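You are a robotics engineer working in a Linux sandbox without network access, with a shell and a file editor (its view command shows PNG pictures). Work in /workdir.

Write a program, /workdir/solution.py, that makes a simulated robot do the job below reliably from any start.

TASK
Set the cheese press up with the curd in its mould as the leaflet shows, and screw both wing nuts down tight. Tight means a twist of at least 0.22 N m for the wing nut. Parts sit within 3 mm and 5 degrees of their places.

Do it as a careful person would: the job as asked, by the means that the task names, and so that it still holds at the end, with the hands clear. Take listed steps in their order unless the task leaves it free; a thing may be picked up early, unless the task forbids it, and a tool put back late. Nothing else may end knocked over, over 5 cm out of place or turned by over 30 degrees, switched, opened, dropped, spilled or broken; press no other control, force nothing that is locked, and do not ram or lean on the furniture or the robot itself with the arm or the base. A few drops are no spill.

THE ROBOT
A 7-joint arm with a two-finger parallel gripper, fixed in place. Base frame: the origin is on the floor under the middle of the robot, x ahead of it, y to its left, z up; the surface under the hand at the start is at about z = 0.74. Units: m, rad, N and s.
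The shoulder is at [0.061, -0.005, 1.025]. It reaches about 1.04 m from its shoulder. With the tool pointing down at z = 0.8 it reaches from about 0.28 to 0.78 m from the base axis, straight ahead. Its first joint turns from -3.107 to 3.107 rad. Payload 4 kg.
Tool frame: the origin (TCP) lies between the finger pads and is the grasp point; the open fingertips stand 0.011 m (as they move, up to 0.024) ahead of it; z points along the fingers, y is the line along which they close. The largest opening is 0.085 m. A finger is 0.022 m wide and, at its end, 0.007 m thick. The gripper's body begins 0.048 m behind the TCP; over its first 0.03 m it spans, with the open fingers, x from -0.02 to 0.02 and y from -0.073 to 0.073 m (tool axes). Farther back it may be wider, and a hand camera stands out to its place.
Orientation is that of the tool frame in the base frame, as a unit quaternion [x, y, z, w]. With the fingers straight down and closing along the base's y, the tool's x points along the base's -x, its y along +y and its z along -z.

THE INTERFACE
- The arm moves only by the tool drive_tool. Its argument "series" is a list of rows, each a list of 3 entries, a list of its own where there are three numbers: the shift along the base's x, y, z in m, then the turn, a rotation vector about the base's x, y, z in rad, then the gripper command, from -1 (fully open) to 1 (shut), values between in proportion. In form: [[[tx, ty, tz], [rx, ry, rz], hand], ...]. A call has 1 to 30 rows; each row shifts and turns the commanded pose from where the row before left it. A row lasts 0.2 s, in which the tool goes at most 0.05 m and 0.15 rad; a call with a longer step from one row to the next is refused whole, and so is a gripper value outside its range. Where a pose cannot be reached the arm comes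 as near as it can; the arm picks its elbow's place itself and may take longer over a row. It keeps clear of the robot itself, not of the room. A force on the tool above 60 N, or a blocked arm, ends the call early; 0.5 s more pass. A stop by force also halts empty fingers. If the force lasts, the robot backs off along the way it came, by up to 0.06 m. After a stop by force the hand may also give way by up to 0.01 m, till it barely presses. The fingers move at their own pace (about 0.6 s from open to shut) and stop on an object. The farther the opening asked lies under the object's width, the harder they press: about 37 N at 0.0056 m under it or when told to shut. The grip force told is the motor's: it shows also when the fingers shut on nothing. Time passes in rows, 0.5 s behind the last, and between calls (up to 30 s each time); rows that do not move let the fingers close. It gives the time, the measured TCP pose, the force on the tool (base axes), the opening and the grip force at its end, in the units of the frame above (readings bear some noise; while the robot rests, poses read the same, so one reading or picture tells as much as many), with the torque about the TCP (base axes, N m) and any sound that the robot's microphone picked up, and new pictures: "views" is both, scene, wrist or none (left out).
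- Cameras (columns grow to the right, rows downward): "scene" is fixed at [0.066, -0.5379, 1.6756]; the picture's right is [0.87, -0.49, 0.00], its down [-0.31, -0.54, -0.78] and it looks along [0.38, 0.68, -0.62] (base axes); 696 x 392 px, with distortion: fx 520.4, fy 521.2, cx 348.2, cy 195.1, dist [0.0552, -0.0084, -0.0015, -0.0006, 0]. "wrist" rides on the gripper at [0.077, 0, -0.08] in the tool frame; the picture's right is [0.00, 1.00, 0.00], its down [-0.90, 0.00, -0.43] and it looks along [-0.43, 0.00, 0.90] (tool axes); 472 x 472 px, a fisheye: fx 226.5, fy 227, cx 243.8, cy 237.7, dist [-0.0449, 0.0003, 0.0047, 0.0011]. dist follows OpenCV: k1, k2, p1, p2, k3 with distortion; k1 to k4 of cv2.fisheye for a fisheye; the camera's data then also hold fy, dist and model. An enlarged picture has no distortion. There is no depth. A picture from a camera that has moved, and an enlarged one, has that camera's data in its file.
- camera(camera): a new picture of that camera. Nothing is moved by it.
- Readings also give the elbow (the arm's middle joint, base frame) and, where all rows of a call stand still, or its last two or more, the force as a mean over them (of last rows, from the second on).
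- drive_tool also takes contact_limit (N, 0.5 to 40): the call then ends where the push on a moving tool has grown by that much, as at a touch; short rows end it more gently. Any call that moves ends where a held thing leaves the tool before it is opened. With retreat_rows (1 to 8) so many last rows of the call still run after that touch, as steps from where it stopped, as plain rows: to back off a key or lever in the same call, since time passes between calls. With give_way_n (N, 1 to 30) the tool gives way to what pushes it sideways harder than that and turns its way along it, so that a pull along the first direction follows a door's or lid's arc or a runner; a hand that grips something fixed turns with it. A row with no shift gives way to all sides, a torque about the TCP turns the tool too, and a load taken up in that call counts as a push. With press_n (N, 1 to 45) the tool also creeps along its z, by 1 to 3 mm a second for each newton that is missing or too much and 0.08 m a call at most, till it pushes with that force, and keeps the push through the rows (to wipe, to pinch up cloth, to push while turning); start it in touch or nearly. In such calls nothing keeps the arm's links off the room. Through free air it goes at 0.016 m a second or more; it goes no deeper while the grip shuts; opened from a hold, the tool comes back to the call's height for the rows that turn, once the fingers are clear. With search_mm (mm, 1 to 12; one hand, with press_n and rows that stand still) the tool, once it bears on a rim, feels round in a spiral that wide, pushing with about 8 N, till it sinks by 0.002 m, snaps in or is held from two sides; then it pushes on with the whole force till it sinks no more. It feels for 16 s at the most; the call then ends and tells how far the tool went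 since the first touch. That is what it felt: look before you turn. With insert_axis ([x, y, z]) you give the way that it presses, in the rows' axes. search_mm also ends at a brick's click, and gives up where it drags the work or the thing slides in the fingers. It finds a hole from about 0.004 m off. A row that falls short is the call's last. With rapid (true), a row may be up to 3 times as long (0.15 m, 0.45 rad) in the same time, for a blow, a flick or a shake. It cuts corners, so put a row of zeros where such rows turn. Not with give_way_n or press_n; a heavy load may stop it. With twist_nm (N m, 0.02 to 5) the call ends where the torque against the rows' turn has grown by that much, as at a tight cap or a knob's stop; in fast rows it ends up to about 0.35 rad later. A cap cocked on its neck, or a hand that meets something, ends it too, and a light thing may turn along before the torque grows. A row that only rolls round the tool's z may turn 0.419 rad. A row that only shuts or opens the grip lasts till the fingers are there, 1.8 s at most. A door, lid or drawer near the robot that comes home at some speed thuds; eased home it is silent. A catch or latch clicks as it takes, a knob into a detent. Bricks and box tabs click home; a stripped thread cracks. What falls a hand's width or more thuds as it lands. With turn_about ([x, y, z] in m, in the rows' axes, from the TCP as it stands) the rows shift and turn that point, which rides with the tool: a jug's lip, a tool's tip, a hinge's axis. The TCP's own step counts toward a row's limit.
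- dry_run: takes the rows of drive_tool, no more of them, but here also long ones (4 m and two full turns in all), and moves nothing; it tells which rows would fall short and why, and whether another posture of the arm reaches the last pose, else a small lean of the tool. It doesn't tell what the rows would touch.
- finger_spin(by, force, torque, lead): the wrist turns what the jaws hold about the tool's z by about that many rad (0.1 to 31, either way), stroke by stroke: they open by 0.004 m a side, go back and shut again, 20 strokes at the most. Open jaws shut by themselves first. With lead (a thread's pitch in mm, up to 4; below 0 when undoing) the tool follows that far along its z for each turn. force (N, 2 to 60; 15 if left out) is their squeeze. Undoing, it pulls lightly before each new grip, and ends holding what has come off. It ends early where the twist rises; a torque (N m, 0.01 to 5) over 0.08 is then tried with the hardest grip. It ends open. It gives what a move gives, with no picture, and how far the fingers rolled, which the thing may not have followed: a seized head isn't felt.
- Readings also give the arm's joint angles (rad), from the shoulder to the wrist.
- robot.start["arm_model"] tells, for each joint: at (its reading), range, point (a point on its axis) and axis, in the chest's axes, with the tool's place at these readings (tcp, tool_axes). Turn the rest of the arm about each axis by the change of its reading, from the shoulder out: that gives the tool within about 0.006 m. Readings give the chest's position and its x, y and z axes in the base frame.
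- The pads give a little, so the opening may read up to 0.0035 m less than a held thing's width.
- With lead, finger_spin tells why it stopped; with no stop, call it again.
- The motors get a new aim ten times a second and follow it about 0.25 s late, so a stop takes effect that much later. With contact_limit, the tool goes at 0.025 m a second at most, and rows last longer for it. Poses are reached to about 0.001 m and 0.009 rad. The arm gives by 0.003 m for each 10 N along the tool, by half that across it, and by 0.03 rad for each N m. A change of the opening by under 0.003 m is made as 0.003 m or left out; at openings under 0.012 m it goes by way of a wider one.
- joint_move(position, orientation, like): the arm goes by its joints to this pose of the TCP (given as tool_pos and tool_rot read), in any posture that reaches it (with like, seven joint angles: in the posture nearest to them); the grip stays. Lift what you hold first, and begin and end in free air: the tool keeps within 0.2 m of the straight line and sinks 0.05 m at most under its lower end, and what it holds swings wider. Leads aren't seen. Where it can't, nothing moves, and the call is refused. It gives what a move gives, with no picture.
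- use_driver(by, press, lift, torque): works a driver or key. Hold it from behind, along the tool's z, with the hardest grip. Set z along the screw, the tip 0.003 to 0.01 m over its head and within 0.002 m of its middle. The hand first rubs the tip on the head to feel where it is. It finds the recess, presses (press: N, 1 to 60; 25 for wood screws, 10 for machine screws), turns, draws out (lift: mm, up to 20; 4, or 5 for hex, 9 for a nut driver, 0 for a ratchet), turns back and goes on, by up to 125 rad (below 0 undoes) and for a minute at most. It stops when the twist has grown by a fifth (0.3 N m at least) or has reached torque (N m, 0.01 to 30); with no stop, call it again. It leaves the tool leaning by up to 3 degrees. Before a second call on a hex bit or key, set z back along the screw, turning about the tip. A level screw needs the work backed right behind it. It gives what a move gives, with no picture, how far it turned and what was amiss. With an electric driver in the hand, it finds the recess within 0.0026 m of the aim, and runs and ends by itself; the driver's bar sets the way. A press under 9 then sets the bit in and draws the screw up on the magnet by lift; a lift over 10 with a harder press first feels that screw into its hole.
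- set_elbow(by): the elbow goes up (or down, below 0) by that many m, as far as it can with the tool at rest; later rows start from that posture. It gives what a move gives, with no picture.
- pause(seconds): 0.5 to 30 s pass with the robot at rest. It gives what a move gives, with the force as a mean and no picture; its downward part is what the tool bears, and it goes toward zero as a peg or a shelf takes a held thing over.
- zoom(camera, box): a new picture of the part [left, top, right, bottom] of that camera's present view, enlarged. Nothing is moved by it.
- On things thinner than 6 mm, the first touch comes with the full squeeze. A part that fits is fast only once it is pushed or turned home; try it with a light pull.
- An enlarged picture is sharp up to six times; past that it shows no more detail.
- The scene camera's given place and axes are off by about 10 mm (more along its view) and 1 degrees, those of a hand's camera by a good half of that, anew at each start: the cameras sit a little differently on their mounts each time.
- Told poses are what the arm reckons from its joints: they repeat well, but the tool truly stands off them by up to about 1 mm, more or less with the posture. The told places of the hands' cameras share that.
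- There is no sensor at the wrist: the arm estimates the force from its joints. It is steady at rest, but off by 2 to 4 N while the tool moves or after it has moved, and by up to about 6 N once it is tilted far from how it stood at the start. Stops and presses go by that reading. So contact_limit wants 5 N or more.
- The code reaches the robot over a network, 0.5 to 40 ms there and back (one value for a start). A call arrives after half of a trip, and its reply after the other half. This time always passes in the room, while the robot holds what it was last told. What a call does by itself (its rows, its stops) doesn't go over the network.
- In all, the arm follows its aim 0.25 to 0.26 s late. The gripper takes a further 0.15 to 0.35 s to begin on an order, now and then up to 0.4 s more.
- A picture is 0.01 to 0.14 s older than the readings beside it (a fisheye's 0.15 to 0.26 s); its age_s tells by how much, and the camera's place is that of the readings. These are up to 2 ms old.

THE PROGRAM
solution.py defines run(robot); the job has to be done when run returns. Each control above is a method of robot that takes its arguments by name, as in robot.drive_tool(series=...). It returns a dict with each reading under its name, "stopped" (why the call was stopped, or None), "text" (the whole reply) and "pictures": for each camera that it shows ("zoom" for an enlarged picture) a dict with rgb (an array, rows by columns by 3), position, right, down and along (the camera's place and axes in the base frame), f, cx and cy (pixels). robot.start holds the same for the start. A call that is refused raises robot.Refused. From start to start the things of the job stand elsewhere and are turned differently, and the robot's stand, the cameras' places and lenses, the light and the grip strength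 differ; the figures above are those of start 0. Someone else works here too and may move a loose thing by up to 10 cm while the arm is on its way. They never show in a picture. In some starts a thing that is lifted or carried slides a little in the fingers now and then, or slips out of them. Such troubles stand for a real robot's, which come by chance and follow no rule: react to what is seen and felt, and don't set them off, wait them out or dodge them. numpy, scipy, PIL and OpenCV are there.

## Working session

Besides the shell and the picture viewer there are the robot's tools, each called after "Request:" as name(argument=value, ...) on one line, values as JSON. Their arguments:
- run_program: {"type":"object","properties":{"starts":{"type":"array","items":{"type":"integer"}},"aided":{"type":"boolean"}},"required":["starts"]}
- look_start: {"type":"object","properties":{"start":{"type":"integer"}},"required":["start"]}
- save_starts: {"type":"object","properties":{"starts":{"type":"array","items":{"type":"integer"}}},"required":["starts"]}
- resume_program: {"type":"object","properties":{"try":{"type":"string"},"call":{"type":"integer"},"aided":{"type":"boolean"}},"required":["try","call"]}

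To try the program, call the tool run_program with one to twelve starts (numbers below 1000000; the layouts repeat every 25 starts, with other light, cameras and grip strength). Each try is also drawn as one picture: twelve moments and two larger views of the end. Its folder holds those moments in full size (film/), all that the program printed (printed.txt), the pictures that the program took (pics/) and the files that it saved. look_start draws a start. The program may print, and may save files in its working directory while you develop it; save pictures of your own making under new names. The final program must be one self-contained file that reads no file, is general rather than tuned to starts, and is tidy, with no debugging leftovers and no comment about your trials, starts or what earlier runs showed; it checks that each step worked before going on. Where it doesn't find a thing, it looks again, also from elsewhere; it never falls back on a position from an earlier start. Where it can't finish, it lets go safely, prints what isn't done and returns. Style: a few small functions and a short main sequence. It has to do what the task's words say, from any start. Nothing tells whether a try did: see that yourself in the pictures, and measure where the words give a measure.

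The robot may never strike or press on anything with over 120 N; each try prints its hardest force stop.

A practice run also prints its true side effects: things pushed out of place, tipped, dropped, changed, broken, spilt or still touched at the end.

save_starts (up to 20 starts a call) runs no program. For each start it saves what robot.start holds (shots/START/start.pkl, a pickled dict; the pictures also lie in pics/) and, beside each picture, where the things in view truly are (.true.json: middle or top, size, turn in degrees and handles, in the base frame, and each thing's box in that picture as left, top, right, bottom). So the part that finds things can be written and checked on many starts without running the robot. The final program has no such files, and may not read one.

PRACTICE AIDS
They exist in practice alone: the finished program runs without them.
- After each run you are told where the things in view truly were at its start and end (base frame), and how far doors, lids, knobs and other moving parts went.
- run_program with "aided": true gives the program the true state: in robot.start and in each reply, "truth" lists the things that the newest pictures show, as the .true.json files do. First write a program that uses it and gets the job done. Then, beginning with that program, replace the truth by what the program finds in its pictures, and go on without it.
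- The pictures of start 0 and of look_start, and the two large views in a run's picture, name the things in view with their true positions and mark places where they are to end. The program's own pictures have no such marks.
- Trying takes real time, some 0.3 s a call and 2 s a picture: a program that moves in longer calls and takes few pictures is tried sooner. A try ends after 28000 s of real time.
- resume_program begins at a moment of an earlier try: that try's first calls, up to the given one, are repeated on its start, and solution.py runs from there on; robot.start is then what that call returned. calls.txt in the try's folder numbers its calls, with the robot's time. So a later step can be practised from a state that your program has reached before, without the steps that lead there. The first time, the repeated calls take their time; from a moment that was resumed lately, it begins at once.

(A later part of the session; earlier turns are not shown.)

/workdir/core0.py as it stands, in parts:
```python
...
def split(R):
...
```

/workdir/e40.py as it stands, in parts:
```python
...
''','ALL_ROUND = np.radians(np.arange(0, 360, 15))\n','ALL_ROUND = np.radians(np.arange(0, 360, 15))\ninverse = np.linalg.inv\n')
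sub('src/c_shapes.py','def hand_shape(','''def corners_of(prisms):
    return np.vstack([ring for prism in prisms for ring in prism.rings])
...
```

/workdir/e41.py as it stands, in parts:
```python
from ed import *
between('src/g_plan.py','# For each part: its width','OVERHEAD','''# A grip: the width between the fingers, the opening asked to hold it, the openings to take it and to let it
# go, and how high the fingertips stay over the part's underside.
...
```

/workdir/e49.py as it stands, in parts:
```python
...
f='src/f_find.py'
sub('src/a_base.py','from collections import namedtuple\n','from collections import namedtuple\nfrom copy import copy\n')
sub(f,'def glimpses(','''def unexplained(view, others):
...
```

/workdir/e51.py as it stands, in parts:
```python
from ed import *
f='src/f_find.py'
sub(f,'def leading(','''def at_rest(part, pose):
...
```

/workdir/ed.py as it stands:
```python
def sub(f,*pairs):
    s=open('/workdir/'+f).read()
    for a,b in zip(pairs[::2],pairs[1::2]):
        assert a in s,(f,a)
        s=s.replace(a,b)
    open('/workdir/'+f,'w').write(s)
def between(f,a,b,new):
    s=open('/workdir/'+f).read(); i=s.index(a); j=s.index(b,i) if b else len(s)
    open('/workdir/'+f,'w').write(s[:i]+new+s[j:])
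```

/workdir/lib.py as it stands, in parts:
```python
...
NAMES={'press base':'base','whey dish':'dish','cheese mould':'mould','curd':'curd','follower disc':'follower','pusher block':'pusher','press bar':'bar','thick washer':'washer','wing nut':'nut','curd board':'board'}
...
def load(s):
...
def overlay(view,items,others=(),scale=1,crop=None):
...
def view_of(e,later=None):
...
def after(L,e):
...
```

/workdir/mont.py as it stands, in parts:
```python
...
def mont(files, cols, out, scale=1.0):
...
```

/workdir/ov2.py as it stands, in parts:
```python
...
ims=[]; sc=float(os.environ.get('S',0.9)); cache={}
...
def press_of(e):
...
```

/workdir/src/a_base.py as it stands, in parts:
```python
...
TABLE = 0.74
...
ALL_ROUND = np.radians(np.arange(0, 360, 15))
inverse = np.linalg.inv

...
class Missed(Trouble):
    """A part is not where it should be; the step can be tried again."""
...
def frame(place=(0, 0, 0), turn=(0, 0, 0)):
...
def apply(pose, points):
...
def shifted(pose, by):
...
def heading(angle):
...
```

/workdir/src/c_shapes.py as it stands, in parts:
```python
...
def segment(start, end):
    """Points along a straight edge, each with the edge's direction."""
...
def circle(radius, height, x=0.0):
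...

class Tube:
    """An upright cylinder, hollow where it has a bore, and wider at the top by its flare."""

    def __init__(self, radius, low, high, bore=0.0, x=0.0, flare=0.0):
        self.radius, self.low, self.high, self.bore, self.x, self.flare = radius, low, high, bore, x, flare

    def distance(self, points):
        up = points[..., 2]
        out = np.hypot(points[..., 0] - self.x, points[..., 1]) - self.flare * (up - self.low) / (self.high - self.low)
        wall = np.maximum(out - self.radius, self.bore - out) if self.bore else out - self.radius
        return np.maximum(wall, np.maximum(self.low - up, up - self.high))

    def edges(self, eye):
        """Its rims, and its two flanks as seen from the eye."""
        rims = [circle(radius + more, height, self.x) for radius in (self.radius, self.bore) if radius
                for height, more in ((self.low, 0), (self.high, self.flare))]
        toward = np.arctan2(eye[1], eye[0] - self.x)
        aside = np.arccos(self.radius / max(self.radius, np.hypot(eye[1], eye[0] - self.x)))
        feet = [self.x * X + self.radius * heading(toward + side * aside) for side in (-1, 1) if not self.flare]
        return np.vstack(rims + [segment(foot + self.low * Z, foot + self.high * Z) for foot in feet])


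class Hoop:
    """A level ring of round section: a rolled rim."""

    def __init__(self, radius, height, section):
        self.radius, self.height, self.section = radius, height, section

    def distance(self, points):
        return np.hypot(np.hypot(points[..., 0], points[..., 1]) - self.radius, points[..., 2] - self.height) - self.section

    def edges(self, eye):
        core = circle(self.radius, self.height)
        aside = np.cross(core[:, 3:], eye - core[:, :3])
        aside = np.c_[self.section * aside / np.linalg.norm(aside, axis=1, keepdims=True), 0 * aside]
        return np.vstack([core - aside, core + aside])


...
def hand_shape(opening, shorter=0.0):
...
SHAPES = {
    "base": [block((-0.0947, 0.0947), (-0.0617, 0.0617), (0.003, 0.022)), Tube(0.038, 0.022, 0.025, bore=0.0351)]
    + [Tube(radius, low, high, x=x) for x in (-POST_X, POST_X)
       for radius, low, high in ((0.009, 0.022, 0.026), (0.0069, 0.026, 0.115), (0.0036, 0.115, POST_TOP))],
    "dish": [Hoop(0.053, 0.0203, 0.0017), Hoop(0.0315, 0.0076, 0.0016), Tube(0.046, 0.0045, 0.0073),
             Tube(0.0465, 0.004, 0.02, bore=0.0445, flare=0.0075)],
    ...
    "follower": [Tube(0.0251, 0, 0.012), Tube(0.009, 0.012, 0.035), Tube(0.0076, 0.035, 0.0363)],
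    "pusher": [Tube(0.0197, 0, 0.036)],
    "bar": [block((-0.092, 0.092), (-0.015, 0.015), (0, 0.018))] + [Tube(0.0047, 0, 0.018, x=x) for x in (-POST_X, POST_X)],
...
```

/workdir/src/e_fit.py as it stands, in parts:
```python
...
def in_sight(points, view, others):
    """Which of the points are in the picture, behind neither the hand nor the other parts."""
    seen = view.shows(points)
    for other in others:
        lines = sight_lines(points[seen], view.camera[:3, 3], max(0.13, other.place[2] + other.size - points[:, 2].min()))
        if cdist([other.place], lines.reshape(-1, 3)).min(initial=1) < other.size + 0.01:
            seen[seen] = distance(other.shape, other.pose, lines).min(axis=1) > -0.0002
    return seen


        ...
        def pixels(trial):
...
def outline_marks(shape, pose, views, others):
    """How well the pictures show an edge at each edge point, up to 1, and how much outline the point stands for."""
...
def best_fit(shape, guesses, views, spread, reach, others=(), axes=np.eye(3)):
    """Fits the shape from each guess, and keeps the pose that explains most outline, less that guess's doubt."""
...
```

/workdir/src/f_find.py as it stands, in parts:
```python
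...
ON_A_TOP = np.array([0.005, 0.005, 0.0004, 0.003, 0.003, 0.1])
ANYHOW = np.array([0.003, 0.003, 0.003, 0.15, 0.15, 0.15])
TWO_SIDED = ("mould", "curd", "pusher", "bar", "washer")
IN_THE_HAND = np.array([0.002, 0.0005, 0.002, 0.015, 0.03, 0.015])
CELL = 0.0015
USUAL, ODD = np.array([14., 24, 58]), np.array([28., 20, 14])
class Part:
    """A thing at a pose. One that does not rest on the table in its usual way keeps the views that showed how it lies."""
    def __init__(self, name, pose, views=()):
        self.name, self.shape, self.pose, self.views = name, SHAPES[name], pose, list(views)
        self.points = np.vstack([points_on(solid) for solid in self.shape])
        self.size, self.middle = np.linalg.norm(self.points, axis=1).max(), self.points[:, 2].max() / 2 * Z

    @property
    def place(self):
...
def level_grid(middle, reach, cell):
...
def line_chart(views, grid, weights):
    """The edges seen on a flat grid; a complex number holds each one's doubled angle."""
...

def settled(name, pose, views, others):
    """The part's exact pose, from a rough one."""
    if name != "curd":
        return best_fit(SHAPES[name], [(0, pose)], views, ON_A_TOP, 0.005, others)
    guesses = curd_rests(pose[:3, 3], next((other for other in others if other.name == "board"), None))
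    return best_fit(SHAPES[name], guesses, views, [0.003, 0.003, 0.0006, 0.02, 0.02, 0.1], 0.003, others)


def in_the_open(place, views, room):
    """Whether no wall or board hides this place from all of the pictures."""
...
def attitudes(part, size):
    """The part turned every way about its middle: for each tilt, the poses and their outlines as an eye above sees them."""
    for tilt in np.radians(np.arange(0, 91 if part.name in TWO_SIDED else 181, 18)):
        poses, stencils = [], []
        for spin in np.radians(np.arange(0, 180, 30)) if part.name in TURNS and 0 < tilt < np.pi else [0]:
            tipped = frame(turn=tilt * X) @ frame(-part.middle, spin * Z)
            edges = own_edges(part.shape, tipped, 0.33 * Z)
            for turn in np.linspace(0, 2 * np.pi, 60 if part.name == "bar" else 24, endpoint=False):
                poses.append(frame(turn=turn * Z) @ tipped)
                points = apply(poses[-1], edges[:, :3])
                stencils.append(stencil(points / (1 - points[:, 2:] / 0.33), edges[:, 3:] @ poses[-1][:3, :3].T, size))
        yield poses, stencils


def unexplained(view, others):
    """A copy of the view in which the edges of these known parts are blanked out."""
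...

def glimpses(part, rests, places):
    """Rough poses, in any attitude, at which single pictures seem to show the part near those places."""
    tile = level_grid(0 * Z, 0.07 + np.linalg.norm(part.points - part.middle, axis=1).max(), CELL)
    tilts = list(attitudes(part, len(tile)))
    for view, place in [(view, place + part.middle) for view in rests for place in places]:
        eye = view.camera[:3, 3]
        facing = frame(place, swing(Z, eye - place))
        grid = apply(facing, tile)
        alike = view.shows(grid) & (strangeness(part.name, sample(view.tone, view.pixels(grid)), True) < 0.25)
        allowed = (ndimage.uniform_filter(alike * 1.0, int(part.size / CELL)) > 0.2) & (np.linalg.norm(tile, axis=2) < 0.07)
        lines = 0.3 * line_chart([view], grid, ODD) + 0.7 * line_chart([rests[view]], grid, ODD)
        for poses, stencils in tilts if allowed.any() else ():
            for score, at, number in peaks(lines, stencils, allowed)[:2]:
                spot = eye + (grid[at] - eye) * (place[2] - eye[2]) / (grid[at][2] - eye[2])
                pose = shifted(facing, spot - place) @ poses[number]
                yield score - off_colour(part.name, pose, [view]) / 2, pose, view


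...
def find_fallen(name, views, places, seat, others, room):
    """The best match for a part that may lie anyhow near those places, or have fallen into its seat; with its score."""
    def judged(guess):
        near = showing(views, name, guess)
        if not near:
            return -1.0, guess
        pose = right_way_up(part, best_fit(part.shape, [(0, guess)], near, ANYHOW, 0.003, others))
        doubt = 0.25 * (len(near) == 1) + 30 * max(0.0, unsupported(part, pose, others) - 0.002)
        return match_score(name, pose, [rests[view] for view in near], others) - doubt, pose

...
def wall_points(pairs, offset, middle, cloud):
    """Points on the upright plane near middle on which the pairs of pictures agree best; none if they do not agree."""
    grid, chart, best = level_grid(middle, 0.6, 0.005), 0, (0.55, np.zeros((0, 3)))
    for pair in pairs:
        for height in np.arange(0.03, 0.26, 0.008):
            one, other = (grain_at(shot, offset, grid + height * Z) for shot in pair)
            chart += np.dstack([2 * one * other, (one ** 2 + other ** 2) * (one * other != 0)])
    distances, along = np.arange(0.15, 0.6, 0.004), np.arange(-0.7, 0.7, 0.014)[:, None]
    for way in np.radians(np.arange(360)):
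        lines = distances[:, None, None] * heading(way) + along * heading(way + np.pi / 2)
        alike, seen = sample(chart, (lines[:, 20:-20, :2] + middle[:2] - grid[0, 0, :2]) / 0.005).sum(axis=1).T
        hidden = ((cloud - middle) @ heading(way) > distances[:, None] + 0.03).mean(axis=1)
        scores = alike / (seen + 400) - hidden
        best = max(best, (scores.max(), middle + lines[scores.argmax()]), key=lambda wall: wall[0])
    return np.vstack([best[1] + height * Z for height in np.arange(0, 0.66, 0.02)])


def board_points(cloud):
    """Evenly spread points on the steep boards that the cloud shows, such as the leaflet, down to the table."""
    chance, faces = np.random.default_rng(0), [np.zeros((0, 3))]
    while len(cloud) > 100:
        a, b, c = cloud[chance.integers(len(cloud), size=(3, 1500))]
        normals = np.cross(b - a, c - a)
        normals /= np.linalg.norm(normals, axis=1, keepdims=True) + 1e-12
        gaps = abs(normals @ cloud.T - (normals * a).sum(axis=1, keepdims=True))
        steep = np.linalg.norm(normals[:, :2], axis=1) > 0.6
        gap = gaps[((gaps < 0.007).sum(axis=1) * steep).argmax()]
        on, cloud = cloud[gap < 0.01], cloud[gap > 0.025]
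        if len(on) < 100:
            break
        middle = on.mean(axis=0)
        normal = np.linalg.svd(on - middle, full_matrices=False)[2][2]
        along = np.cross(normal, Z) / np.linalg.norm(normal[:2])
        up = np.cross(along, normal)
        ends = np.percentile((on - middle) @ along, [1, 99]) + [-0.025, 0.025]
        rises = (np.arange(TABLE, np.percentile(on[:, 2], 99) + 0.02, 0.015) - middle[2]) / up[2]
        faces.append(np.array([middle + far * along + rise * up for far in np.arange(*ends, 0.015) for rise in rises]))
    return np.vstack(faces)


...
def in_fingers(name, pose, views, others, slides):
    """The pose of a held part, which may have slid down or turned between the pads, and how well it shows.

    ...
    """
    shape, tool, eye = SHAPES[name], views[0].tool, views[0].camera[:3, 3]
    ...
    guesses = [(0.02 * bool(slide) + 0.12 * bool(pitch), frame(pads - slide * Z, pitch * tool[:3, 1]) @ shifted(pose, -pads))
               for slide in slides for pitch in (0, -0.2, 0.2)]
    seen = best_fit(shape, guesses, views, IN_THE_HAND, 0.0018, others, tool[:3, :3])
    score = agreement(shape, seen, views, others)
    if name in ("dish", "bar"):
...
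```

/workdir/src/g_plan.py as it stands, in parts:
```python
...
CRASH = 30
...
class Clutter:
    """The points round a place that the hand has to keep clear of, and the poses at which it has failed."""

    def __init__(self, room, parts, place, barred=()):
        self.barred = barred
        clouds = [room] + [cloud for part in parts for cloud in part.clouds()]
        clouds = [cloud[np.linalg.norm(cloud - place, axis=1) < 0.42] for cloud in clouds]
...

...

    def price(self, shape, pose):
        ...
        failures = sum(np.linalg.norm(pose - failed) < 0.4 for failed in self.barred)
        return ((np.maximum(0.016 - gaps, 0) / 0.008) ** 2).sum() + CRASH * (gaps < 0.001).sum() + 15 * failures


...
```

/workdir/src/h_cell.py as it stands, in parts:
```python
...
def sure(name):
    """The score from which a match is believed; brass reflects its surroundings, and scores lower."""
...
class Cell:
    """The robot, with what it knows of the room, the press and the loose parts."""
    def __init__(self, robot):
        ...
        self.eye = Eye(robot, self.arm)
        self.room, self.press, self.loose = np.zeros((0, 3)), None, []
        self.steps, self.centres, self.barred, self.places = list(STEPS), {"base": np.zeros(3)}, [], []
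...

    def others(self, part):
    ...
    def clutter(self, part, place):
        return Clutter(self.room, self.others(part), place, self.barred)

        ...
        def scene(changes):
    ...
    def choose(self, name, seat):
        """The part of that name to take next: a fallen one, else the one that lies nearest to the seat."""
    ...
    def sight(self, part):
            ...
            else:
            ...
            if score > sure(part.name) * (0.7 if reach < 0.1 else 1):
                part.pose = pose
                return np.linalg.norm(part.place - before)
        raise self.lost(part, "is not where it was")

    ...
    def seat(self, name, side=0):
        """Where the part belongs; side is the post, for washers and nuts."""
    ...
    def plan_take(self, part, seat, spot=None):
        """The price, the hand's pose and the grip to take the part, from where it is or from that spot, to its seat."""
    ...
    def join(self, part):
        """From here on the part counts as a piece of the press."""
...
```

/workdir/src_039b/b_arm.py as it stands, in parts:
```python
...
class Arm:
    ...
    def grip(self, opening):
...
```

```bash
cd /workdir && export OMP_NUM_THREADS=1 && python3 - <<'E'
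from ed import *
sub('src/f_find.py','''               for slide in slides for pitch in (0, -0.2, 0.2)]
''','''               for slide in slides for pitch in (0, -0.2, 0.2)]
    guesses += [(0, shifted(pose, aside * tool[:3, 1])) for aside in (-0.002, 0.002) if name == "dish"]
''')
E
cat > t38.py <<'E'
from lib import *
from ov2 import press_of
OLD=SHAPES['pusher']; NEW=[Tube(0.0197, 0, 0.026, bore=0.0103), Tube(0.0197, 0.026, 0.036)]
FLIP=frame(.036*Z,np.pi*X)
def case(r):
    L=pickle.load(open(r+'/log.pkl','rb'))['log']; out=[]
    for i,e in enumerate(L[:-1]):
        st=e['stack'][-1]; nx=L[i+1]
        if not any('pusher' in s for s in e['stack']) or st.startswith('search'): continue
        v=view_of(e); others=[press_of(e)]
        if e['held'] and nx['held']: pose=v.tool@nx['held'][1]
        else:
            P=[p for k,p in nx['loose'] if k=='pusher']
            if not P: continue
            pose=P[0]
        s=''
        for sh,p in ((OLD,pose),(NEW,pose),(NEW,pose@FLIP)):
            m,w=outline_marks(sh,p,[v],others); s+='| %.2f %4.0f '%(m@w/max(w.sum(),20),(m-.2)@w)
        T=[t['tilt'] for t in e['truth'] or [] if t['name']=='pusher block']
        out.append('%s:%d %-14s %s up %.1f %s'%(r[-11:],e['n'],st[:14],s,pose[2,2],T))
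    return '\n'.join(out)
if __name__=='__main__':
    from multiprocessing import Pool
    with Pool(2) as P:
        for o in P.imap(case,['runs/039_start31','runs/039_start34','runs/039_start55','runs/042_start35','runs/042_start36','runs/041_start36']): print(o)
E
python3 t38.py
```

```text
039_start34:185 sight pusher   | 0.73   34 | 0.65   32 | 0.42   22  up 1.0 [0]
039_start34:189 sight pusher   | 0.69   33 | 0.62   33 | 0.42   24  up 1.0 [0]
039_start34:194 check_hold     | 0.66   28 | 0.62   31 | 0.40   19  up 1.0 [0]
039_start34:199 line_up pusher | 0.71   30 | 0.63   31 | 0.42   20  up 1.0 [0]
039_start34:203 line_up pusher | 0.12   -6 | 0.08  -10 | 0.05  -15  up 1.0 [0]
039_start34:209 inspect pusher | 0.48   19 | 0.41   17 | 0.30   10  up 1.0 [0]
039_start55:180 sight pusher   | 0.68   31 | 0.69   34 | 0.37   18  up 1.0 [0]
039_start55:184 sight pusher   | 0.70   34 | 0.64   34 | 0.39   21  up 1.0 [0]
039_start55:189 check_hold     | 0.66   26 | 0.58   26 | 0.37   16  up 1.0 [0]
039_start55:194 line_up pusher | 0.60   23 | 0.59   28 | 0.38   16  up 1.0 [0]
039_start55:198 line_up pusher | 0.14   -4 | 0.19   -1 | 0.08  -12  up 1.0 [1]
039_start55:204 inspect pusher | 0.78   40 | 0.69   39 | 0.54   35  up 1.0 [0]
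042_start35:287 sight pusher   | 0.75   36 | 0.79   41 | 0.42   22  up 1.0 [0]
042_start35:292 sight pusher   | 0.81   41 | 0.81   47 | 0.48   30  up 1.0 [0]
042_start35:297 check_hold     | 0.88   39 | 0.86   45 | 0.51   29  up 1.0 [0]
042_start35:332 sight pusher   | 0.86   51 | 0.84   58 | 0.59   42  up -0.0 [90]
042_start35:337 sight pusher   | 0.90   48 | 0.86   53 | 0.65   39  up 0.0 [90]
042_start35:376 sight pusher   | 0.79   38 | 0.78   40 | 0.43   24  up 1.0 [0]
042_start35:381 sight pusher   | 0.89   46 | 0.85   50 | 0.54   36  up 1.0 [0]
042_start35:386 check_hold     | 0.88   40 | 0.81   44 | 0.55   33  up 1.0 [0]
042_start35:391 line_up pusher | 0.70   30 | 0.59   29 | 0.44   23  up 1.0 [1]
042_start35:395 line_up pusher | 0.06   -9 | 0.10   -8 | 0.03  -18  up 1.0 [2]
042_start35:401 inspect pusher | 0.50   21 | 0.49   24 | 0.38   19  up 1.0 [0]
042_start36:380 sight pusher   | 0.65   29 | 0.67   33 | 0.34   14  up 1.0 [0]
042_start36:385 sight pusher   | 0.77   38 | 0.73   42 | 0.45   26  up 1.0 [0]
042_start36:390 check_hold     | 0.77   33 | 0.64   32 | 0.47   25  up 1.0 [0]
042_start36:424 sight pusher   | 0.81   40 | 0.68   33 | 0.62   43  up 1.0 [180]
042_start36:429 sight pusher   | 0.71   34 | 0.58   30 | 0.52   34  up 1.0 [180]
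042_start36:434 check_hold     | 0.69   28 | 0.56   25 | 0.50   28  up 1.0 [180]
042_start36:439 line_up pusher | 0.83   36 | 0.67   33 | 0.60   37  up 1.0 [179]
042_start36:443 line_up pusher | 0.83   36 | 0.68   33 | 0.62   38  up 1.0 [179]
042_start36:449 line_up pusher | 0.88   38 | 0.70   35 | 0.65   41  up 1.0 [180]
042_start36:456 line_up pusher | 0.87   38 | 0.71   35 | 0.67   43  up 1.0 [180]
042_start36:463 line_up pusher | 0.00    0 | 0.00    0 | 0.00    0  up 1.0 [179]
042_start36:476 sight pusher   | 0.80   39 | 0.66   32 | 0.62   42  up 1.0 [180]
042_start36:481 sight pusher   | 0.74   36 | 0.63   34 | 0.56   39  up 1.0 [180]
042_start36:486 check_hold     | 0.74   30 | 0.59   27 | 0.53   30  up 1.0 [179]
042_start36:491 line_up pusher | 0.78   32 | 0.63   29 | 0.58   35  up 1.0 [179]
042_start36:495 line_up pusher | 0.84   35 | 0.66   31 | 0.63   39  up 1.0 [179]
042_start36:501 line_up pusher | 0.88   37 | 0.70   34 | 0.67   42  up 1.0 [179]
042_start36:508 line_up pusher | 0.85   36 | 0.67   32 | 0.65   41  up 1.0 [179]
042_start36:515 line_up pusher | 0.00    0 | 0.00    0 | 0.00    0  up 1.0 [179]
042_start36:528 sight pusher   | 0.79   38 | 0.65   32 | 0.58   38  up 1.0 [180]
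042_start36:533 sight pusher   | 0.75   37 | 0.62   33 | 0.58   41  up 1.0 [180]
042_start36:538 check_hold     | 0.81   34 | 0.65   31 | 0.60   37  up 1.0 [180]
042_start36:543 line_up pusher | 0.71   29 | 0.55   24 | 0.58   35  up 1.0 [179]
042_start36:547 line_up pusher | 0.73   30 | 0.59   27 | 0.55   32  up 1.0 [179]
042_start36:553 line_up pusher | 0.74   30 | 0.59   27 | 0.57   34  up 1.0 [179]
042_start36:560 line_up pusher | 0.78   32 | 0.63   29 | 0.61   37  up 1.0 [180]
042_start36:567 line_up pusher | 0.00    0 | 0.00    0 | 0.00    0  up 1.0 [179]
042_start36:580 sight pusher   | 0.76   36 | 0.64   31 | 0.62   43  up 1.0 [180]
042_start36:585 sight pusher   | 0.72   35 | 0.59   30 | 0.54   37  up 1.0 [180]
042_start36:590 check_hold     | 0.87   39 | 0.68   34 | 0.62   40  up 1.0 [180]
042_start36:595 line_up pusher | 0.77   34 | 0.62   29 | 0.59   37  up 1.0 [179]
042_start36:599 line_up pusher | 0.76   33 | 0.64   31 | 0.60   38  up 1.0 [179]
042_start36:605 line_up pusher | 0.79   35 | 0.63   30 | 0.58   36  up 1.0 [179]
042_start36:612 line_up pusher | 0.79   34 | 0.64   31 | 0.58   36  up 1.0 [179]
042_start36:619 line_up pusher | 0.00    0 | 0.00    0 | 0.00    0  up 1.0 [179]
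042_start36:633 sight pusher   | 0.77   37 | 0.62   30 | 0.63   44  up 1.0 [180]
042_start36:638 sight pusher   | 0.73   35 | 0.59   31 | 0.58   40  up 1.0 [180]
042_start36:643 check_hold     | 0.86   38 | 0.69   34 | 0.63   40  up 1.0 [180]
042_start36:649 line_up pusher | 0.81   35 | 0.65   32 | 0.61   39  up 1.0 [179]
042_start36:653 line_up pusher | 0.80   35 | 0.67   33 | 0.62   40  up 1.0 [180]
042_start36:659 line_up pusher | 0.84   37 | 0.70   35 | 0.67   44  up 1.0 [180]
042_start36:666 line_up pusher | 0.81   35 | 0.67   33 | 0.64   41  up 1.0 [180]
042_start36:673 line_up pusher | 0.00    0 | 0.00    0 | 0.00    0  up 1.0 [180]
042_start36:687 sight pusher   | 0.79   38 | 0.67   32 | 0.64   44  up 1.0 [180]
042_start36:692 sight pusher   | 0.73   36 | 0.60   31 | 0.56   39  up 1.0 [180]
042_start36:697 check_hold     | 0.84   37 | 0.69   34 | 0.61   38  up 1.0 [180]
042_start36:702 line_up pusher | 0.84   36 | 0.68   33 | 0.64   41  up 1.0 [179]
042_start36:706 line_up pusher | 0.82   35 | 0.66   32 | 0.65   42  up 1.0 [180]
042_start36:712 line_up pusher | 0.81   35 | 0.66   32 | 0.65   42  up 1.0 [180]
042_start36:719 line_up pusher | 0.85   36 | 0.68   33 | 0.66   42  up 1.0 [179]
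042_start36:726 line_up pusher | 0.00    0 | 0.00    0 | 0.00    0  up 1.0 [180]
042_start36:739 sight pusher   | 0.79   38 | 0.67   33 | 0.59   40  up 1.0 [180]
042_start36:744 sight pusher   | 0.85   43 | 0.72   41 | 0.65   48  up 1.0 [180]
042_start36:749 check_hold     | 0.84   36 | 0.67   33 | 0.62   39  up 1.0 [180]
042_start36:754 line_up pusher | 0.82   34 | 0.65   31 | 0.59   36  up 1.0 [180]
042_start36:758 line_up pusher | 0.83   35 | 0.67   32 | 0.59   35  up 1.0 [179]
042_start36:764 line_up pusher | 0.82   34 | 0.65   30 | 0.58   35  up 1.0 [180]
042_start36:771 line_up pusher | 0.79   33 | 0.62   29 | 0.56   33  up 1.0 [180]
042_start36:778 line_up pusher | -0.02  -12 | -0.02  -15 | -0.02  -17  up 1.0 [180]
042_start36:791 sight pusher   | 0.82   39 | 0.70   32 | 0.62   40  up 1.0 [180]
042_start36:796 sight pusher   | 0.82   39 | 0.68   34 | 0.62   42  up 1.0 [180]
042_start36:801 check_hold     | 0.76   31 | 0.60   26 | 0.53   30  up 1.0 [180]
042_start36:806 line_up pusher | 0.90   38 | 0.71   33 | 0.67   43  up 1.0 [179]
042_start36:810 line_up pusher | 0.87   37 | 0.72   34 | 0.66   42  up 1.0 [180]
042_start36:816 line_up pusher | 0.88   37 | 0.71   33 | 0.66   43  up 1.0 [180]
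042_start36:823 line_up pusher | 0.90   38 | 0.71   33 | 0.64   41  up 1.0 [180]
042_start36:830 line_up pusher | -0.01   -2 | -0.01   -2 | -0.02   -4  up 1.0 [180]
042_start36:843 sight pusher   | 0.36   10 | 0.31    7 | 0.45   24  up 1.0 [180]
042_start36:870 sight pusher   | 0.77   35 | 0.71   32 | 0.60   38  up 1.0 [180]
042_start36:875 sight pusher   | 0.80   38 | 0.67   33 | 0.59   39  up 1.0 [180]
042_start36:880 check_hold     | 0.81   33 | 0.65   29 | 0.55   32  up 1.0 [180]
042_start36:885 line_up pusher | 0.87   37 | 0.71   33 | 0.63   40  up 1.0 [179]
042_start36:889 line_up pusher | 0.83   34 | 0.68   31 | 0.58   35  up 1.0 [179]
042_start36:895 line_up pusher | 0.84   35 | 0.70   32 | 0.60   37  up 1.0 [179]
042_start36:902 line_up pusher | 0.83   35 | 0.68   31 | 0.56   34  up 1.0 [179]
042_start36:909 line_up pusher | 0.00    0 | 0.00    0 | 0.00    0  up 1.0 [179]
042_start36:922 sight pusher   | 0.59   24 | 0.51   19 | 0.58   36  up 1.0 [180]
042_start36:924 sight pusher   | 0.80   38 | 0.82   39 | 0.79   56  up 1.0 [180]
042_start36:929 sight pusher   | 0.81   39 | 0.69   34 | 0.60   40  up 1.0 [180]
042_start36:934 check_hold     | 0.77   30 | 0.62   27 | 0.51   28  up 1.0 [180]
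042_start36:939 line_up pusher | 0.87   36 | 0.68   30 | 0.62   38  up 1.0 [179]
042_start36:943 line_up pusher | 0.86   35 | 0.71   32 | 0.56   33  up 1.0 [180]
042_start36:949 line_up pusher | 0.88   36 | 0.71   33 | 0.61   37  up 1.0 [180]
042_start36:956 line_up pusher | 0.86   35 | 0.69   31 | 0.59   36  up 1.0 [180]
042_start36:963 line_up pusher | 0.90   37 | 0.71   33 | 0.67   43  up 1.0 [179]
041_start36:320 sight pusher   | 0.64   28 | 0.65   32 | 0.36   16  up 1.0 [0]
041_start36:325 sight pusher   | 0.74   37 | 0.71   40 | 0.44   26  up 1.0 [0]
041_start36:330 check_hold     | 0.73   31 | 0.60   28 | 0.46   24  up 1.0 [0]
041_start36:363 sight pusher   | 0.12   -4 | 0.11   -4 | 0.07  -10  up 1.0 [90]
041_start36:390 sight pusher   | 0.32    6 | 0.33    6 | 0.19   -1  up 1.0 [90]
041_start36:417 sight pusher   | 0.31    5 | 0.31    5 | 0.17   -2  up 1.0 [90]
041_start36:444 sight pusher   | 0.22    1 | 0.22    1 | 0.11   -7  up 1.0 [90]
041_start36:471 sight pusher   | 0.18   -1 | 0.17   -1 | 0.11   -7  up 1.0 [90]
041_start36:498 sight pusher   | 0.32    6 | 0.32    6 | 0.20    0  up 1.0 [90]
041_start36:503 sight pusher   | 0.19   -1 | 0.19   -1 | 0.11   -7  up 1.0 [90]
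041_start36:531 sight pusher   | 0.27    3 | 0.28    4 | 0.16   -3  up 1.0 [90]
041_start36:558 sight pusher   | 0.11   -4 | 0.12   -4 | 0.07  -11  up 1.0 [90]
041_start36:585 sight pusher   | 0.14   -3 | 0.12   -4 | 0.05  -12  up 1.0 [90]
041_start36:612 sight pusher   | 0.26    3 | 0.24    2 | 0.18   -2  up 1.0 [90]
041_start36:639 sight pusher   | 0.25    2 | 0.22    1 | 0.18   -2  up 1.0 [90]
```

```bash
cd /workdir && export OMP_NUM_THREADS=1 && python3 - <<'E'
from ed import *
between('src/c_shapes.py','class Tube:','class Hoop:','''class Tube:
    """An upright cylinder, wider at the top by its flare. It may have a bore, right through or so deep from below."""

    def __init__(self, radius, low, high, bore=0.0, x=0.0, flare=0.0, deep=np.inf):
        self.radius, self.low, self.high, self.bore, self.x, self.flare, self.deep = radius, low, high, bore, x, flare, deep

    def distance(self, points):
        up = points[..., 2]
        out = np.hypot(points[..., 0] - self.x, points[..., 1]) - self.flare * (up - self.low) / (self.high - self.low)
        wall = np.maximum(out - self.radius, np.minimum(self.bore - out, self.low + self.deep - up)) if self.bore else out - self.radius
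        return np.maximum(wall, np.maximum(self.low - up, up - self.high))

    def edges(self, eye):
        """Its rims, and its two flanks as seen from the eye."""
        rims = [circle(radius + more, height, self.x) for radius, top in ((self.radius, np.inf), (self.bore, self.low + self.deep))
                for height, more in ((self.low, 0), (min(self.high, top), self.flare)) if radius]
        toward = np.arctan2(eye[1], eye[0] - self.x)
        aside = np.arccos(self.radius / max(self.radius, np.hypot(eye[1], eye[0] - self.x)))
        feet = [self.x * X + self.radius * heading(toward + side * aside) for side in (-1, 1) if not self.flare]
        return np.vstack(rims + [segment(foot + self.low * Z, foot + self.high * Z) for foot in feet])


''')
sub('src/c_shapes.py','[Tube(0.0197, 0, 0.036)]','[Tube(0.0197, 0, 0.036, bore=0.0103, deep=0.025)]')
sub('src/f_find.py','TWO_SIDED = ("mould", "curd", "pusher", "bar", "washer")','TWO_SIDED = ("mould", "curd", "bar", "washer")',
'''def settled(name, pose, views, others):''','''def either_end(name, pose):
    """The guesses for a part at about this pose; only its bore tells which way round the pusher is."""
    return [(0, pose), (0.02, pose @ frame(0.036 * Z, np.pi * X))] if name == "pusher" else [(0, pose)]


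def settled(name, pose, views, others):''',
'best_fit(SHAPES[name], [(0, pose)], views, ON_A_TOP, 0.005, others)','best_fit(SHAPES[name], either_end(name, pose), views, ON_A_TOP, 0.005, others)',
'best_fit(part.shape, [(0, guess)], near, ANYHOW, 0.003, others)','best_fit(part.shape, either_end(name, guess), near, ANYHOW, 0.003, others)',
'''    for tilt in np.radians(np.arange(0, 91 if part.name in TWO_SIDED else 181, 18)):''','''    for tilt in np.radians(np.arange(0, 181 if part.name in ("dish", "follower", "nut") else 91, 18)):''')
E
grep -n "score > 0.75" -A 10 src/h_cell.py; python3 t30.py 041_start36:359:pusher 042_start36:420:pusher 042_start35:327:pusher 042_start35:371:pusher
```

```text
205:        if score > 0.75:
206-            return Part(name, pose)
207-        places = [place for place in level_grid(self.press.place + 0.003 * Z, 0.45, 0.1).reshape(-1, 3) if in_the_open(place, views, self.room)]
208-        places += [apply(self.press.pose, [x, 0, height]) for x in (-0.05, 0.05) for height in (0.025, 0.08, 0.13)]
209-        odd_score, odd_pose = find_fallen(name, views, places, seat, self.others(None), self.room)
210-        if max(score, odd_score + 0.1) < sure(name):
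211-            raise Missed(f"no {name} is to be seen")
212-        return Part(name, pose) if score + 0.08 > odd_score else Part(name, odd_pose, views)
213-
214-    def choose(self, name, seat):
215-        """The part of that name to take next: a fallen one, else the one that lies nearest to the seat."""
041_start36:359:pusher usual 0.44 odd 0.63 (1 s, 43 s) ranks [(1, 0.47), (2, 0.46), (3, 0.46), (4, 0.45)] at [678.45 235.32 759.57] tilt 90 col 0.15 uns 0.2 truth [(array([ 0.45,  0.32, -0.43]), 90)]
042_start36:420:pusher usual 0.82 odd 0.82 (1 s, 40 s) ranks [(0, 0.52), (1, 0.52), (2, 0.52), (3, 0.51)] at [605.96 166.57 758.1 ] tilt 179 col 0.01 uns 0.2 truth [(array([-0.04,  0.57,  0.1 ]), 180)]
042_start35:327:pusher usual 0.38 odd 0.82 (1 s, 32 s) ranks [(0, 0.56), (1, 0.46), (2, 0.45), (3, 0.44)] at [518.07  58.82 759.06] tilt 91 col 0.04 uns 1.0 truth [(array([ 0.07,  0.82, -0.94]), 90)]
042_start35:371:pusher usual 0.59 odd 0.59 (1 s, 40 s) ranks [(0, 0.42), (1, 0.39), (6, 0.35), (7, 0.35)] at [465.79 486.36 758.06] tilt 1 col 0.12 uns 0.2 truth [(array([-0.21,  0.36,  0.06]), 0)]
```

```bash
cd /workdir && export OMP_NUM_THREADS=1 && python3 - <<'E'
from ed import *
between('src/h_cell.py','        if score > 0.75:\n','    def choose(','''        if score < 0.75:
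            places = [place for place in level_grid(self.press.place + 0.003 * Z, 0.45, 0.1).reshape(-1, 3) if in_the_open(place, views, self.room)]
            places += [apply(self.press.pose, [x, 0, height]) for x in (-0.05, 0.05) for height in (0.025, 0.08, 0.13)]
            odd_score, odd_pose = find_fallen(name, views, places, seat, self.others(None), self.room)
            if max(score, odd_score + 0.1) < sure(name):
                raise Missed(f"no {name} is to be seen")
            if odd_score > score + 0.08:
                return Part(name, odd_pose, views)
        return Part(name, pose, views if pose[2, 2] < -0.5 else ())

''')
E
python3 - <<'E'
from lib import *
seen={}
for r in sorted(glob.glob('runs/0[34]*/log.pkl')):
    s=int(r.split('start')[1].split('/')[0])%25
    if s in seen: continue
    L=pickle.load(open(r,'rb'))['log']; T={}
    for e in L[:14]:
        for t in e['truth'] or []: T[(t['name'],tuple(np.round(t['centre'],2)))]=t
    if not T: continue
    seen[s]=1; parts=[t for t in T.values() if t['name'] in NAMES]
    for t in T.values():
        if t['name'] in NAMES or 'leaflet' in t['name']: continue
        P=frame(t['centre'],np.radians(t['yaw'])*Z); h=np.array(t['size'])/2
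        d=[np.linalg.norm(np.maximum(abs(apply(inverse(P),p['centre']))-h,0)[:2])-max(p['size'][:2])/2 for p in parts]
        print(s,t['name'],np.round(t['centre'],2),np.round(t['size'],3),'gap %.0f'%(min(d)*1e3),parts[int(np.argmin(d))]['name'])
E
```

```text
Traceback (most recent call last):
  File "<stdin>", line 13, in <module>
KeyError: 'yaw'
```

```bash
cd /workdir && export OMP_NUM_THREADS=1 && python3 - <<'E'
from lib import *
seen={}
for r in sorted(glob.glob('runs/0[34]*/log.pkl')):
    s=int(r.split('start')[1].split('/')[0])%25
    if s in seen: continue
    L=pickle.load(open(r,'rb'))['log']; T={}
    for e in L[:14]:
        for t in e['truth'] or []: T[(t['name'],tuple(np.round(t['centre'],2)))]=t
    if not T: continue
    seen[s]=1; parts=[t for t in T.values() if t['name'] in NAMES]
    for t in T.values():
        if t['name'] in NAMES or 'leaflet' in t['name'] or 'inner' in t['name'] or 'top' in t['name']: continue
        P=frame(t['centre'],np.radians(t.get('yaw',0))*Z); h=np.array(t['size'])/2
        d=[np.linalg.norm(np.maximum(abs(apply(inverse(P),p['centre']))-h,0)[:2])-max(p['size'][:2])/2 for p in parts]
        print(s,t['name'],np.round(t['centre'],2),np.round(t['size'],3),'gap %.0f'%(min(d)*1e3),parts[int(np.argmin(d))]['name'])
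E
```

```text
Traceback (most recent call last):
  File "<stdin>", line 13, in <module>
KeyError: 'size'
```

```bash
cd /workdir && export OMP_NUM_THREADS=1 && python3 - <<'E'
from lib import *
seen={}; shown=set()
for r in sorted(glob.glob('runs/0[34]*/log.pkl')):
    s=int(r.split('start')[1].split('/')[0])%25
    if s in seen: continue
    L=pickle.load(open(r,'rb'))['log']; T={}
    for e in L[:14]:
        for t in e['truth'] or []: T[(t['name'],str(t.get('centre')))]=t
    if not T: continue
    seen[s]=1; parts=[t for t in T.values() if t['name'] in NAMES]
    for t in T.values():
        if t['name'] in NAMES or 'leaflet' in t['name'] or 'inner' in t['name'] or 'top' in t['name']: continue
        if 'size' not in t:
            if t['name'] not in shown: print(s,t); shown.add(t['name'])
            continue
        P=frame(t['centre'],np.radians(t.get('yaw',0))*Z); h=np.array(t['size'])/2
        d=[np.linalg.norm(np.maximum(abs(apply(inverse(P),p['centre']))-h,0)[:2])-max(p['size'][:2])/2 for p in parts]
        print(s,t['name'],np.round(t['centre'],2),np.round(t['size'],3),'gap %.0f'%(min(d)*1e3),parts[int(np.argmin(d))]['name'])
E
```

```text
0 {'name': 'tea towel', 'centre': [0.569, -0.107, 0.76], 'corners': [[0.41, -0.119, 0.741], [0.451, -0.171, 0.748], [0.69, -0.108, 0.753], [0.706, -0.025, 0.744]], 'top_z': 0.802, 'own_corners': [[0.41, -0.119, 0.741], [0.56, -0.169, 0.741], [0.665, -0.022, 0.741], [0.613, -0.061, 0.768]], 'lies_open': 0.2}
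```

```bash
cd /workdir && export OMP_NUM_THREADS=1 && python3 - <<'E'
from lib import *
import json
for f in sorted(glob.glob('/workdir/shots/*/pics/*scene.true.json')):
    T=json.load(open(f)); T=T if isinstance(T,list) else T.get('things',T)
    parts=[t for t in T if t['name'] in NAMES]; C=np.array([p['centre'] for p in parts]); s=f.split('/')[3]+' base %s '%np.round([p['centre'][:2] for p in parts if p['name']=='press base'][0],2)
    for t in T:
        if t['name'] in NAMES or 'leaflet' in t['name'] or 'outer' in t['name'] or 'top' in t['name']: continue
        if 'corners' in t:
            K=np.array(t['corners']); pts=np.vstack([np.linspace(K[i-1],K[i],20) for i in range(4)])
        else: pts=np.array([t['centre']])
        d=cdist(pts[:,:2],C[:,:2]).min(0)
        s+='| %s %s top %s gap %.0f %s '%(t['name'],np.round(t['centre'],2),t.get('top_z',t.get('size')),d.min()*1e3,parts[d.argmin()]['name'])
    print(s)
E
```

```text
0 base [0.63 0.33] | tea towel [ 0.57 -0.11  0.76] top 0.802 gap 112 pusher block 
1 base [0.64 0.36] | tea towel [ 0.57 -0.06  0.76] top 0.802 gap 117 follower disc 
10 base [0.54 0.27] | tea towel [ 0.52 -0.16  0.76] top 0.802 gap 114 pusher block | blue mailer left inner wall [ 0.46 -0.35  0.74] top None gap 389 thick washer | fudge box [ 0.64 -0.34  0.75] top [0.09, 0.048, 0.02] gap 374 thick washer 
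11 base [0.58 0.36] | tea towel [ 0.52 -0.06  0.76] top 0.802 gap 94 follower disc | blue mailer left inner wall [ 0.46 -0.25  0.74] top None gap 382 wing nut 
12 base [0.55 0.41] | tea towel [ 0.52 -0.06  0.76] top 0.802 gap 125 wing nut | blue mailer left inner wall [ 0.46 -0.25  0.74] top None gap 372 wing nut | fudge box [ 0.64 -0.24  0.75] top [0.09, 0.048, 0.02] gap 391 wing nut 
2 base [0.58 0.34] | tea towel [ 0.52 -0.06  0.76] top 0.802 gap 103 wing nut 
3 base [0.54 0.27] 
32 base [0.58 0.27] 
34 base [ 0.31 -0.58] | tea towel [-0.11 -0.57  0.76] top 0.802 gap 154 wing nut 
35 base [0.54 0.27] | tea towel [ 0.52 -0.16  0.76] top 0.802 gap 114 pusher block 
4 base [0.58 0.31] | tea towel [ 0.57 -0.11  0.76] top 0.802 gap 100 follower disc | blue mailer left inner wall [ 0.51 -0.3   0.74] top None gap 394 wing nut | fudge box [ 0.68 -0.3   0.75] top [0.09, 0.048, 0.02] gap 369 follower disc 
5 base [0.55 0.42] 
55 base [0.55 0.42] | tea towel [ 0.52 -0.01  0.76] top 0.802 gap 122 wing nut | blue mailer left inner wall [ 0.46 -0.2   0.74] top None gap 331 wing nut 
6 base [0.56 0.38] | tea towel [ 0.52 -0.06  0.76] top 0.802 gap 143 thick washer 
7 base [0.58 0.27] 
8 base [0.63 0.42] 
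9 base [ 0.31 -0.58] 
```

View /workdir/pics/m.png

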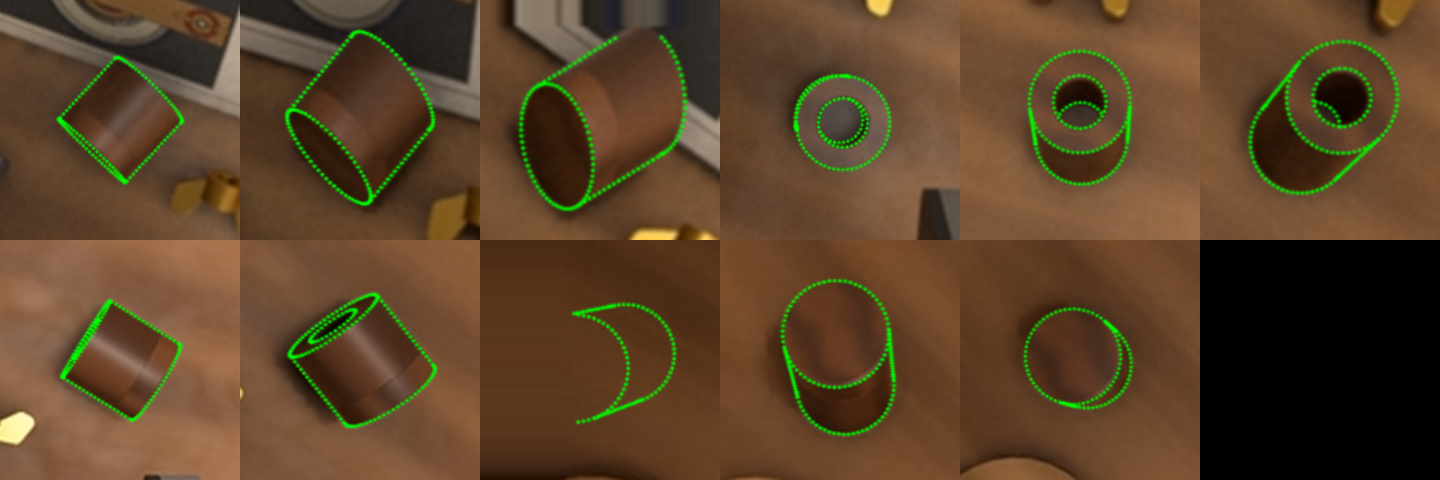

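```bash
cd /workdir && export OMP_NUM_THREADS=1 && sed -i 's/other.size - points\[:, 2\].min()))/other.size - TABLE))/' src/e_fit.py && grep -n "sight_lines(points\[seen\]" src/e_fit.py && python3 t39.py 042_start35:451 042_start35:456 039_start31:washer 039_start31:nut 039_start34:washer 039_start34:nut 039_start54:washer 039_start55:nut 039_start55:washer 039_start36:washer 039_start36:bar 039_start35:washer 038_start29:washer 038_start32:washer 038_start33:nut
```

```text
21:        lines = sight_lines(points[seen], view.camera[:3, 3], max(0.13, other.place[2] + other.size - TABLE))
```

View /workdir/pics/m.png

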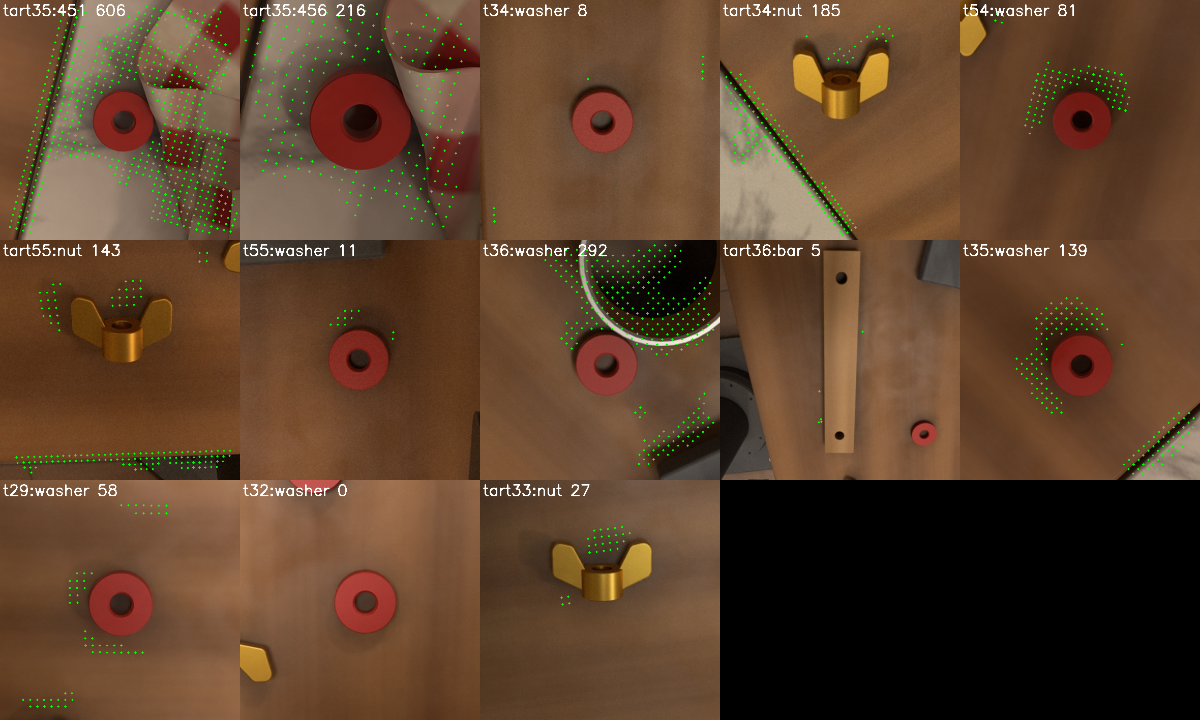

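```bash
cd /workdir && export OMP_NUM_THREADS=1 && W=.17 python3 t39.py 042_start35:451 042_start35:456 039_start34:nut 039_start54:washer 039_start55:nut 039_start36:washer 039_start36:bar 039_start35:washer 038_start29:washer 038_start33:nut
```

```text
(no output)
```

View /workdir/pics/m.png

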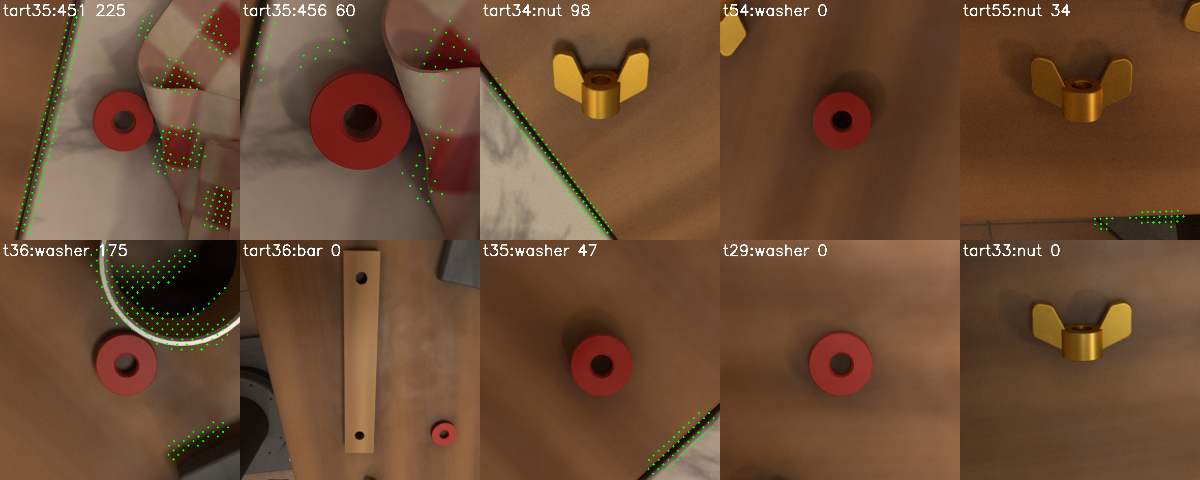

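```bash
cd /workdir && export OMP_NUM_THREADS=1 && python3 - <<'E'
from ed import *
sub('src/f_find.py','''        self.size, self.middle = np.linalg.norm(self.points, axis=1).max(), self.points[:, 2].max() / 2 * Z
''','''        self.size, self.middle = np.linalg.norm(self.points, axis=1).max(), self.points[:, 2].max() / 2 * Z
        self.litter = NOWHERE
''','''def glimpses(part, rests, places):''','''def litter_round(place, view, known):
    """Points of the table near this place that show sharp edges of no known part, such as those of a cloth."""
    grid = level_grid(np.r_[place[:2], TABLE + 0.006], 0.06, CELL)
    busy = ndimage.gaussian_filter(abs(line_chart([unexplained(view, known)], grid, 0.17 * USUAL)), 2)
    points = grid[::2, ::2][busy[::2, ::2] > 0.3]
    return points[in_sight(points, view, known)]


def glimpses(part, rests, places):''','(0.55, np.zeros((0, 3)))','(0.55, NOWHERE)','[np.zeros((0, 3))]','[NOWHERE]')
sub('src/a_base.py','inverse = np.linalg.inv','NOWHERE = np.zeros((0, 3))\ninverse = np.linalg.inv')
sub('src/g_plan.py','''    """The points round a place that the hand has to keep clear of, and the poses at which it has failed."""

    def __init__(self, room, parts, place, barred=()):
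        self.barred = barred
''','''    """The points round a place that the hand has to keep clear of, the poses at which it has failed, and litter."""

    def __init__(self, room, parts, place, barred=(), litter=NOWHERE):
        self.barred, self.litter = barred, litter
''','''        return ((np.maximum(0.016 - gaps, 0) / 0.008) ** 2).sum() + CRASH * (gaps < 0.001).sum() + 15 * failures
''','''        trodden = min(6, 0.15 * (distance(shape, pose, self.litter) < 0.008).sum()) if len(self.litter) else 0
        return ((np.maximum(0.016 - gaps, 0) / 0.008) ** 2).sum() + CRASH * (gaps < 0.001).sum() + 15 * failures + trodden
''')
sub('src/h_cell.py','place, self.barred)','place, self.barred, part.litter)','np.zeros((0, 3)), None, []','NOWHERE, None, []',
'''                part.pose = pose
                return np.linalg.norm(part.place - before)''','''                part.pose = pose
                part.litter = litter_round(part.place, view, others + [part])
                return np.linalg.norm(part.place - before)''')
E
cat > t40.py <<'E'
from lib import *
from ov2 import press_of
D=pickle.load(open('runs/042_start35/log.pkl','rb')); L=D['log']; e=[x for x in L if x['n']==451][0]; nx=after(L,e); v=view_of(e)
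c=Cell.__new__(Cell); c.room=D['room']; c.press=press_of(e); c.loose=[Part(k,P) for k,P in nx['loose']]; c.barred=[]; c.centres={'base':np.zeros(3)}
part=min([p for p in c.loose if p.name=='washer'],key=lambda p:np.linalg.norm(v.pixels(p.place[None])[0]-np.array(v.tone.shape[1::-1])/2)); ims=[]
for k in (0,1):
    if k: part.litter=litter_round(part.place,v,c.others(None))
    t=time.process_time(); price,take,grip=c.plan_take(part,c.seat('washer',1)); print(price,time.process_time()-t)
    ims.append(overlay(v,[(hand_shape(grip.wide)[0:1]+hand_shape(grip.wide)[3:4],take)]))
mont(ims,2,'pics/m.png')
E
python3 t40.py
```

```text
2.736992124245872 1.215118312
4.553926822031373 2.083821615
```

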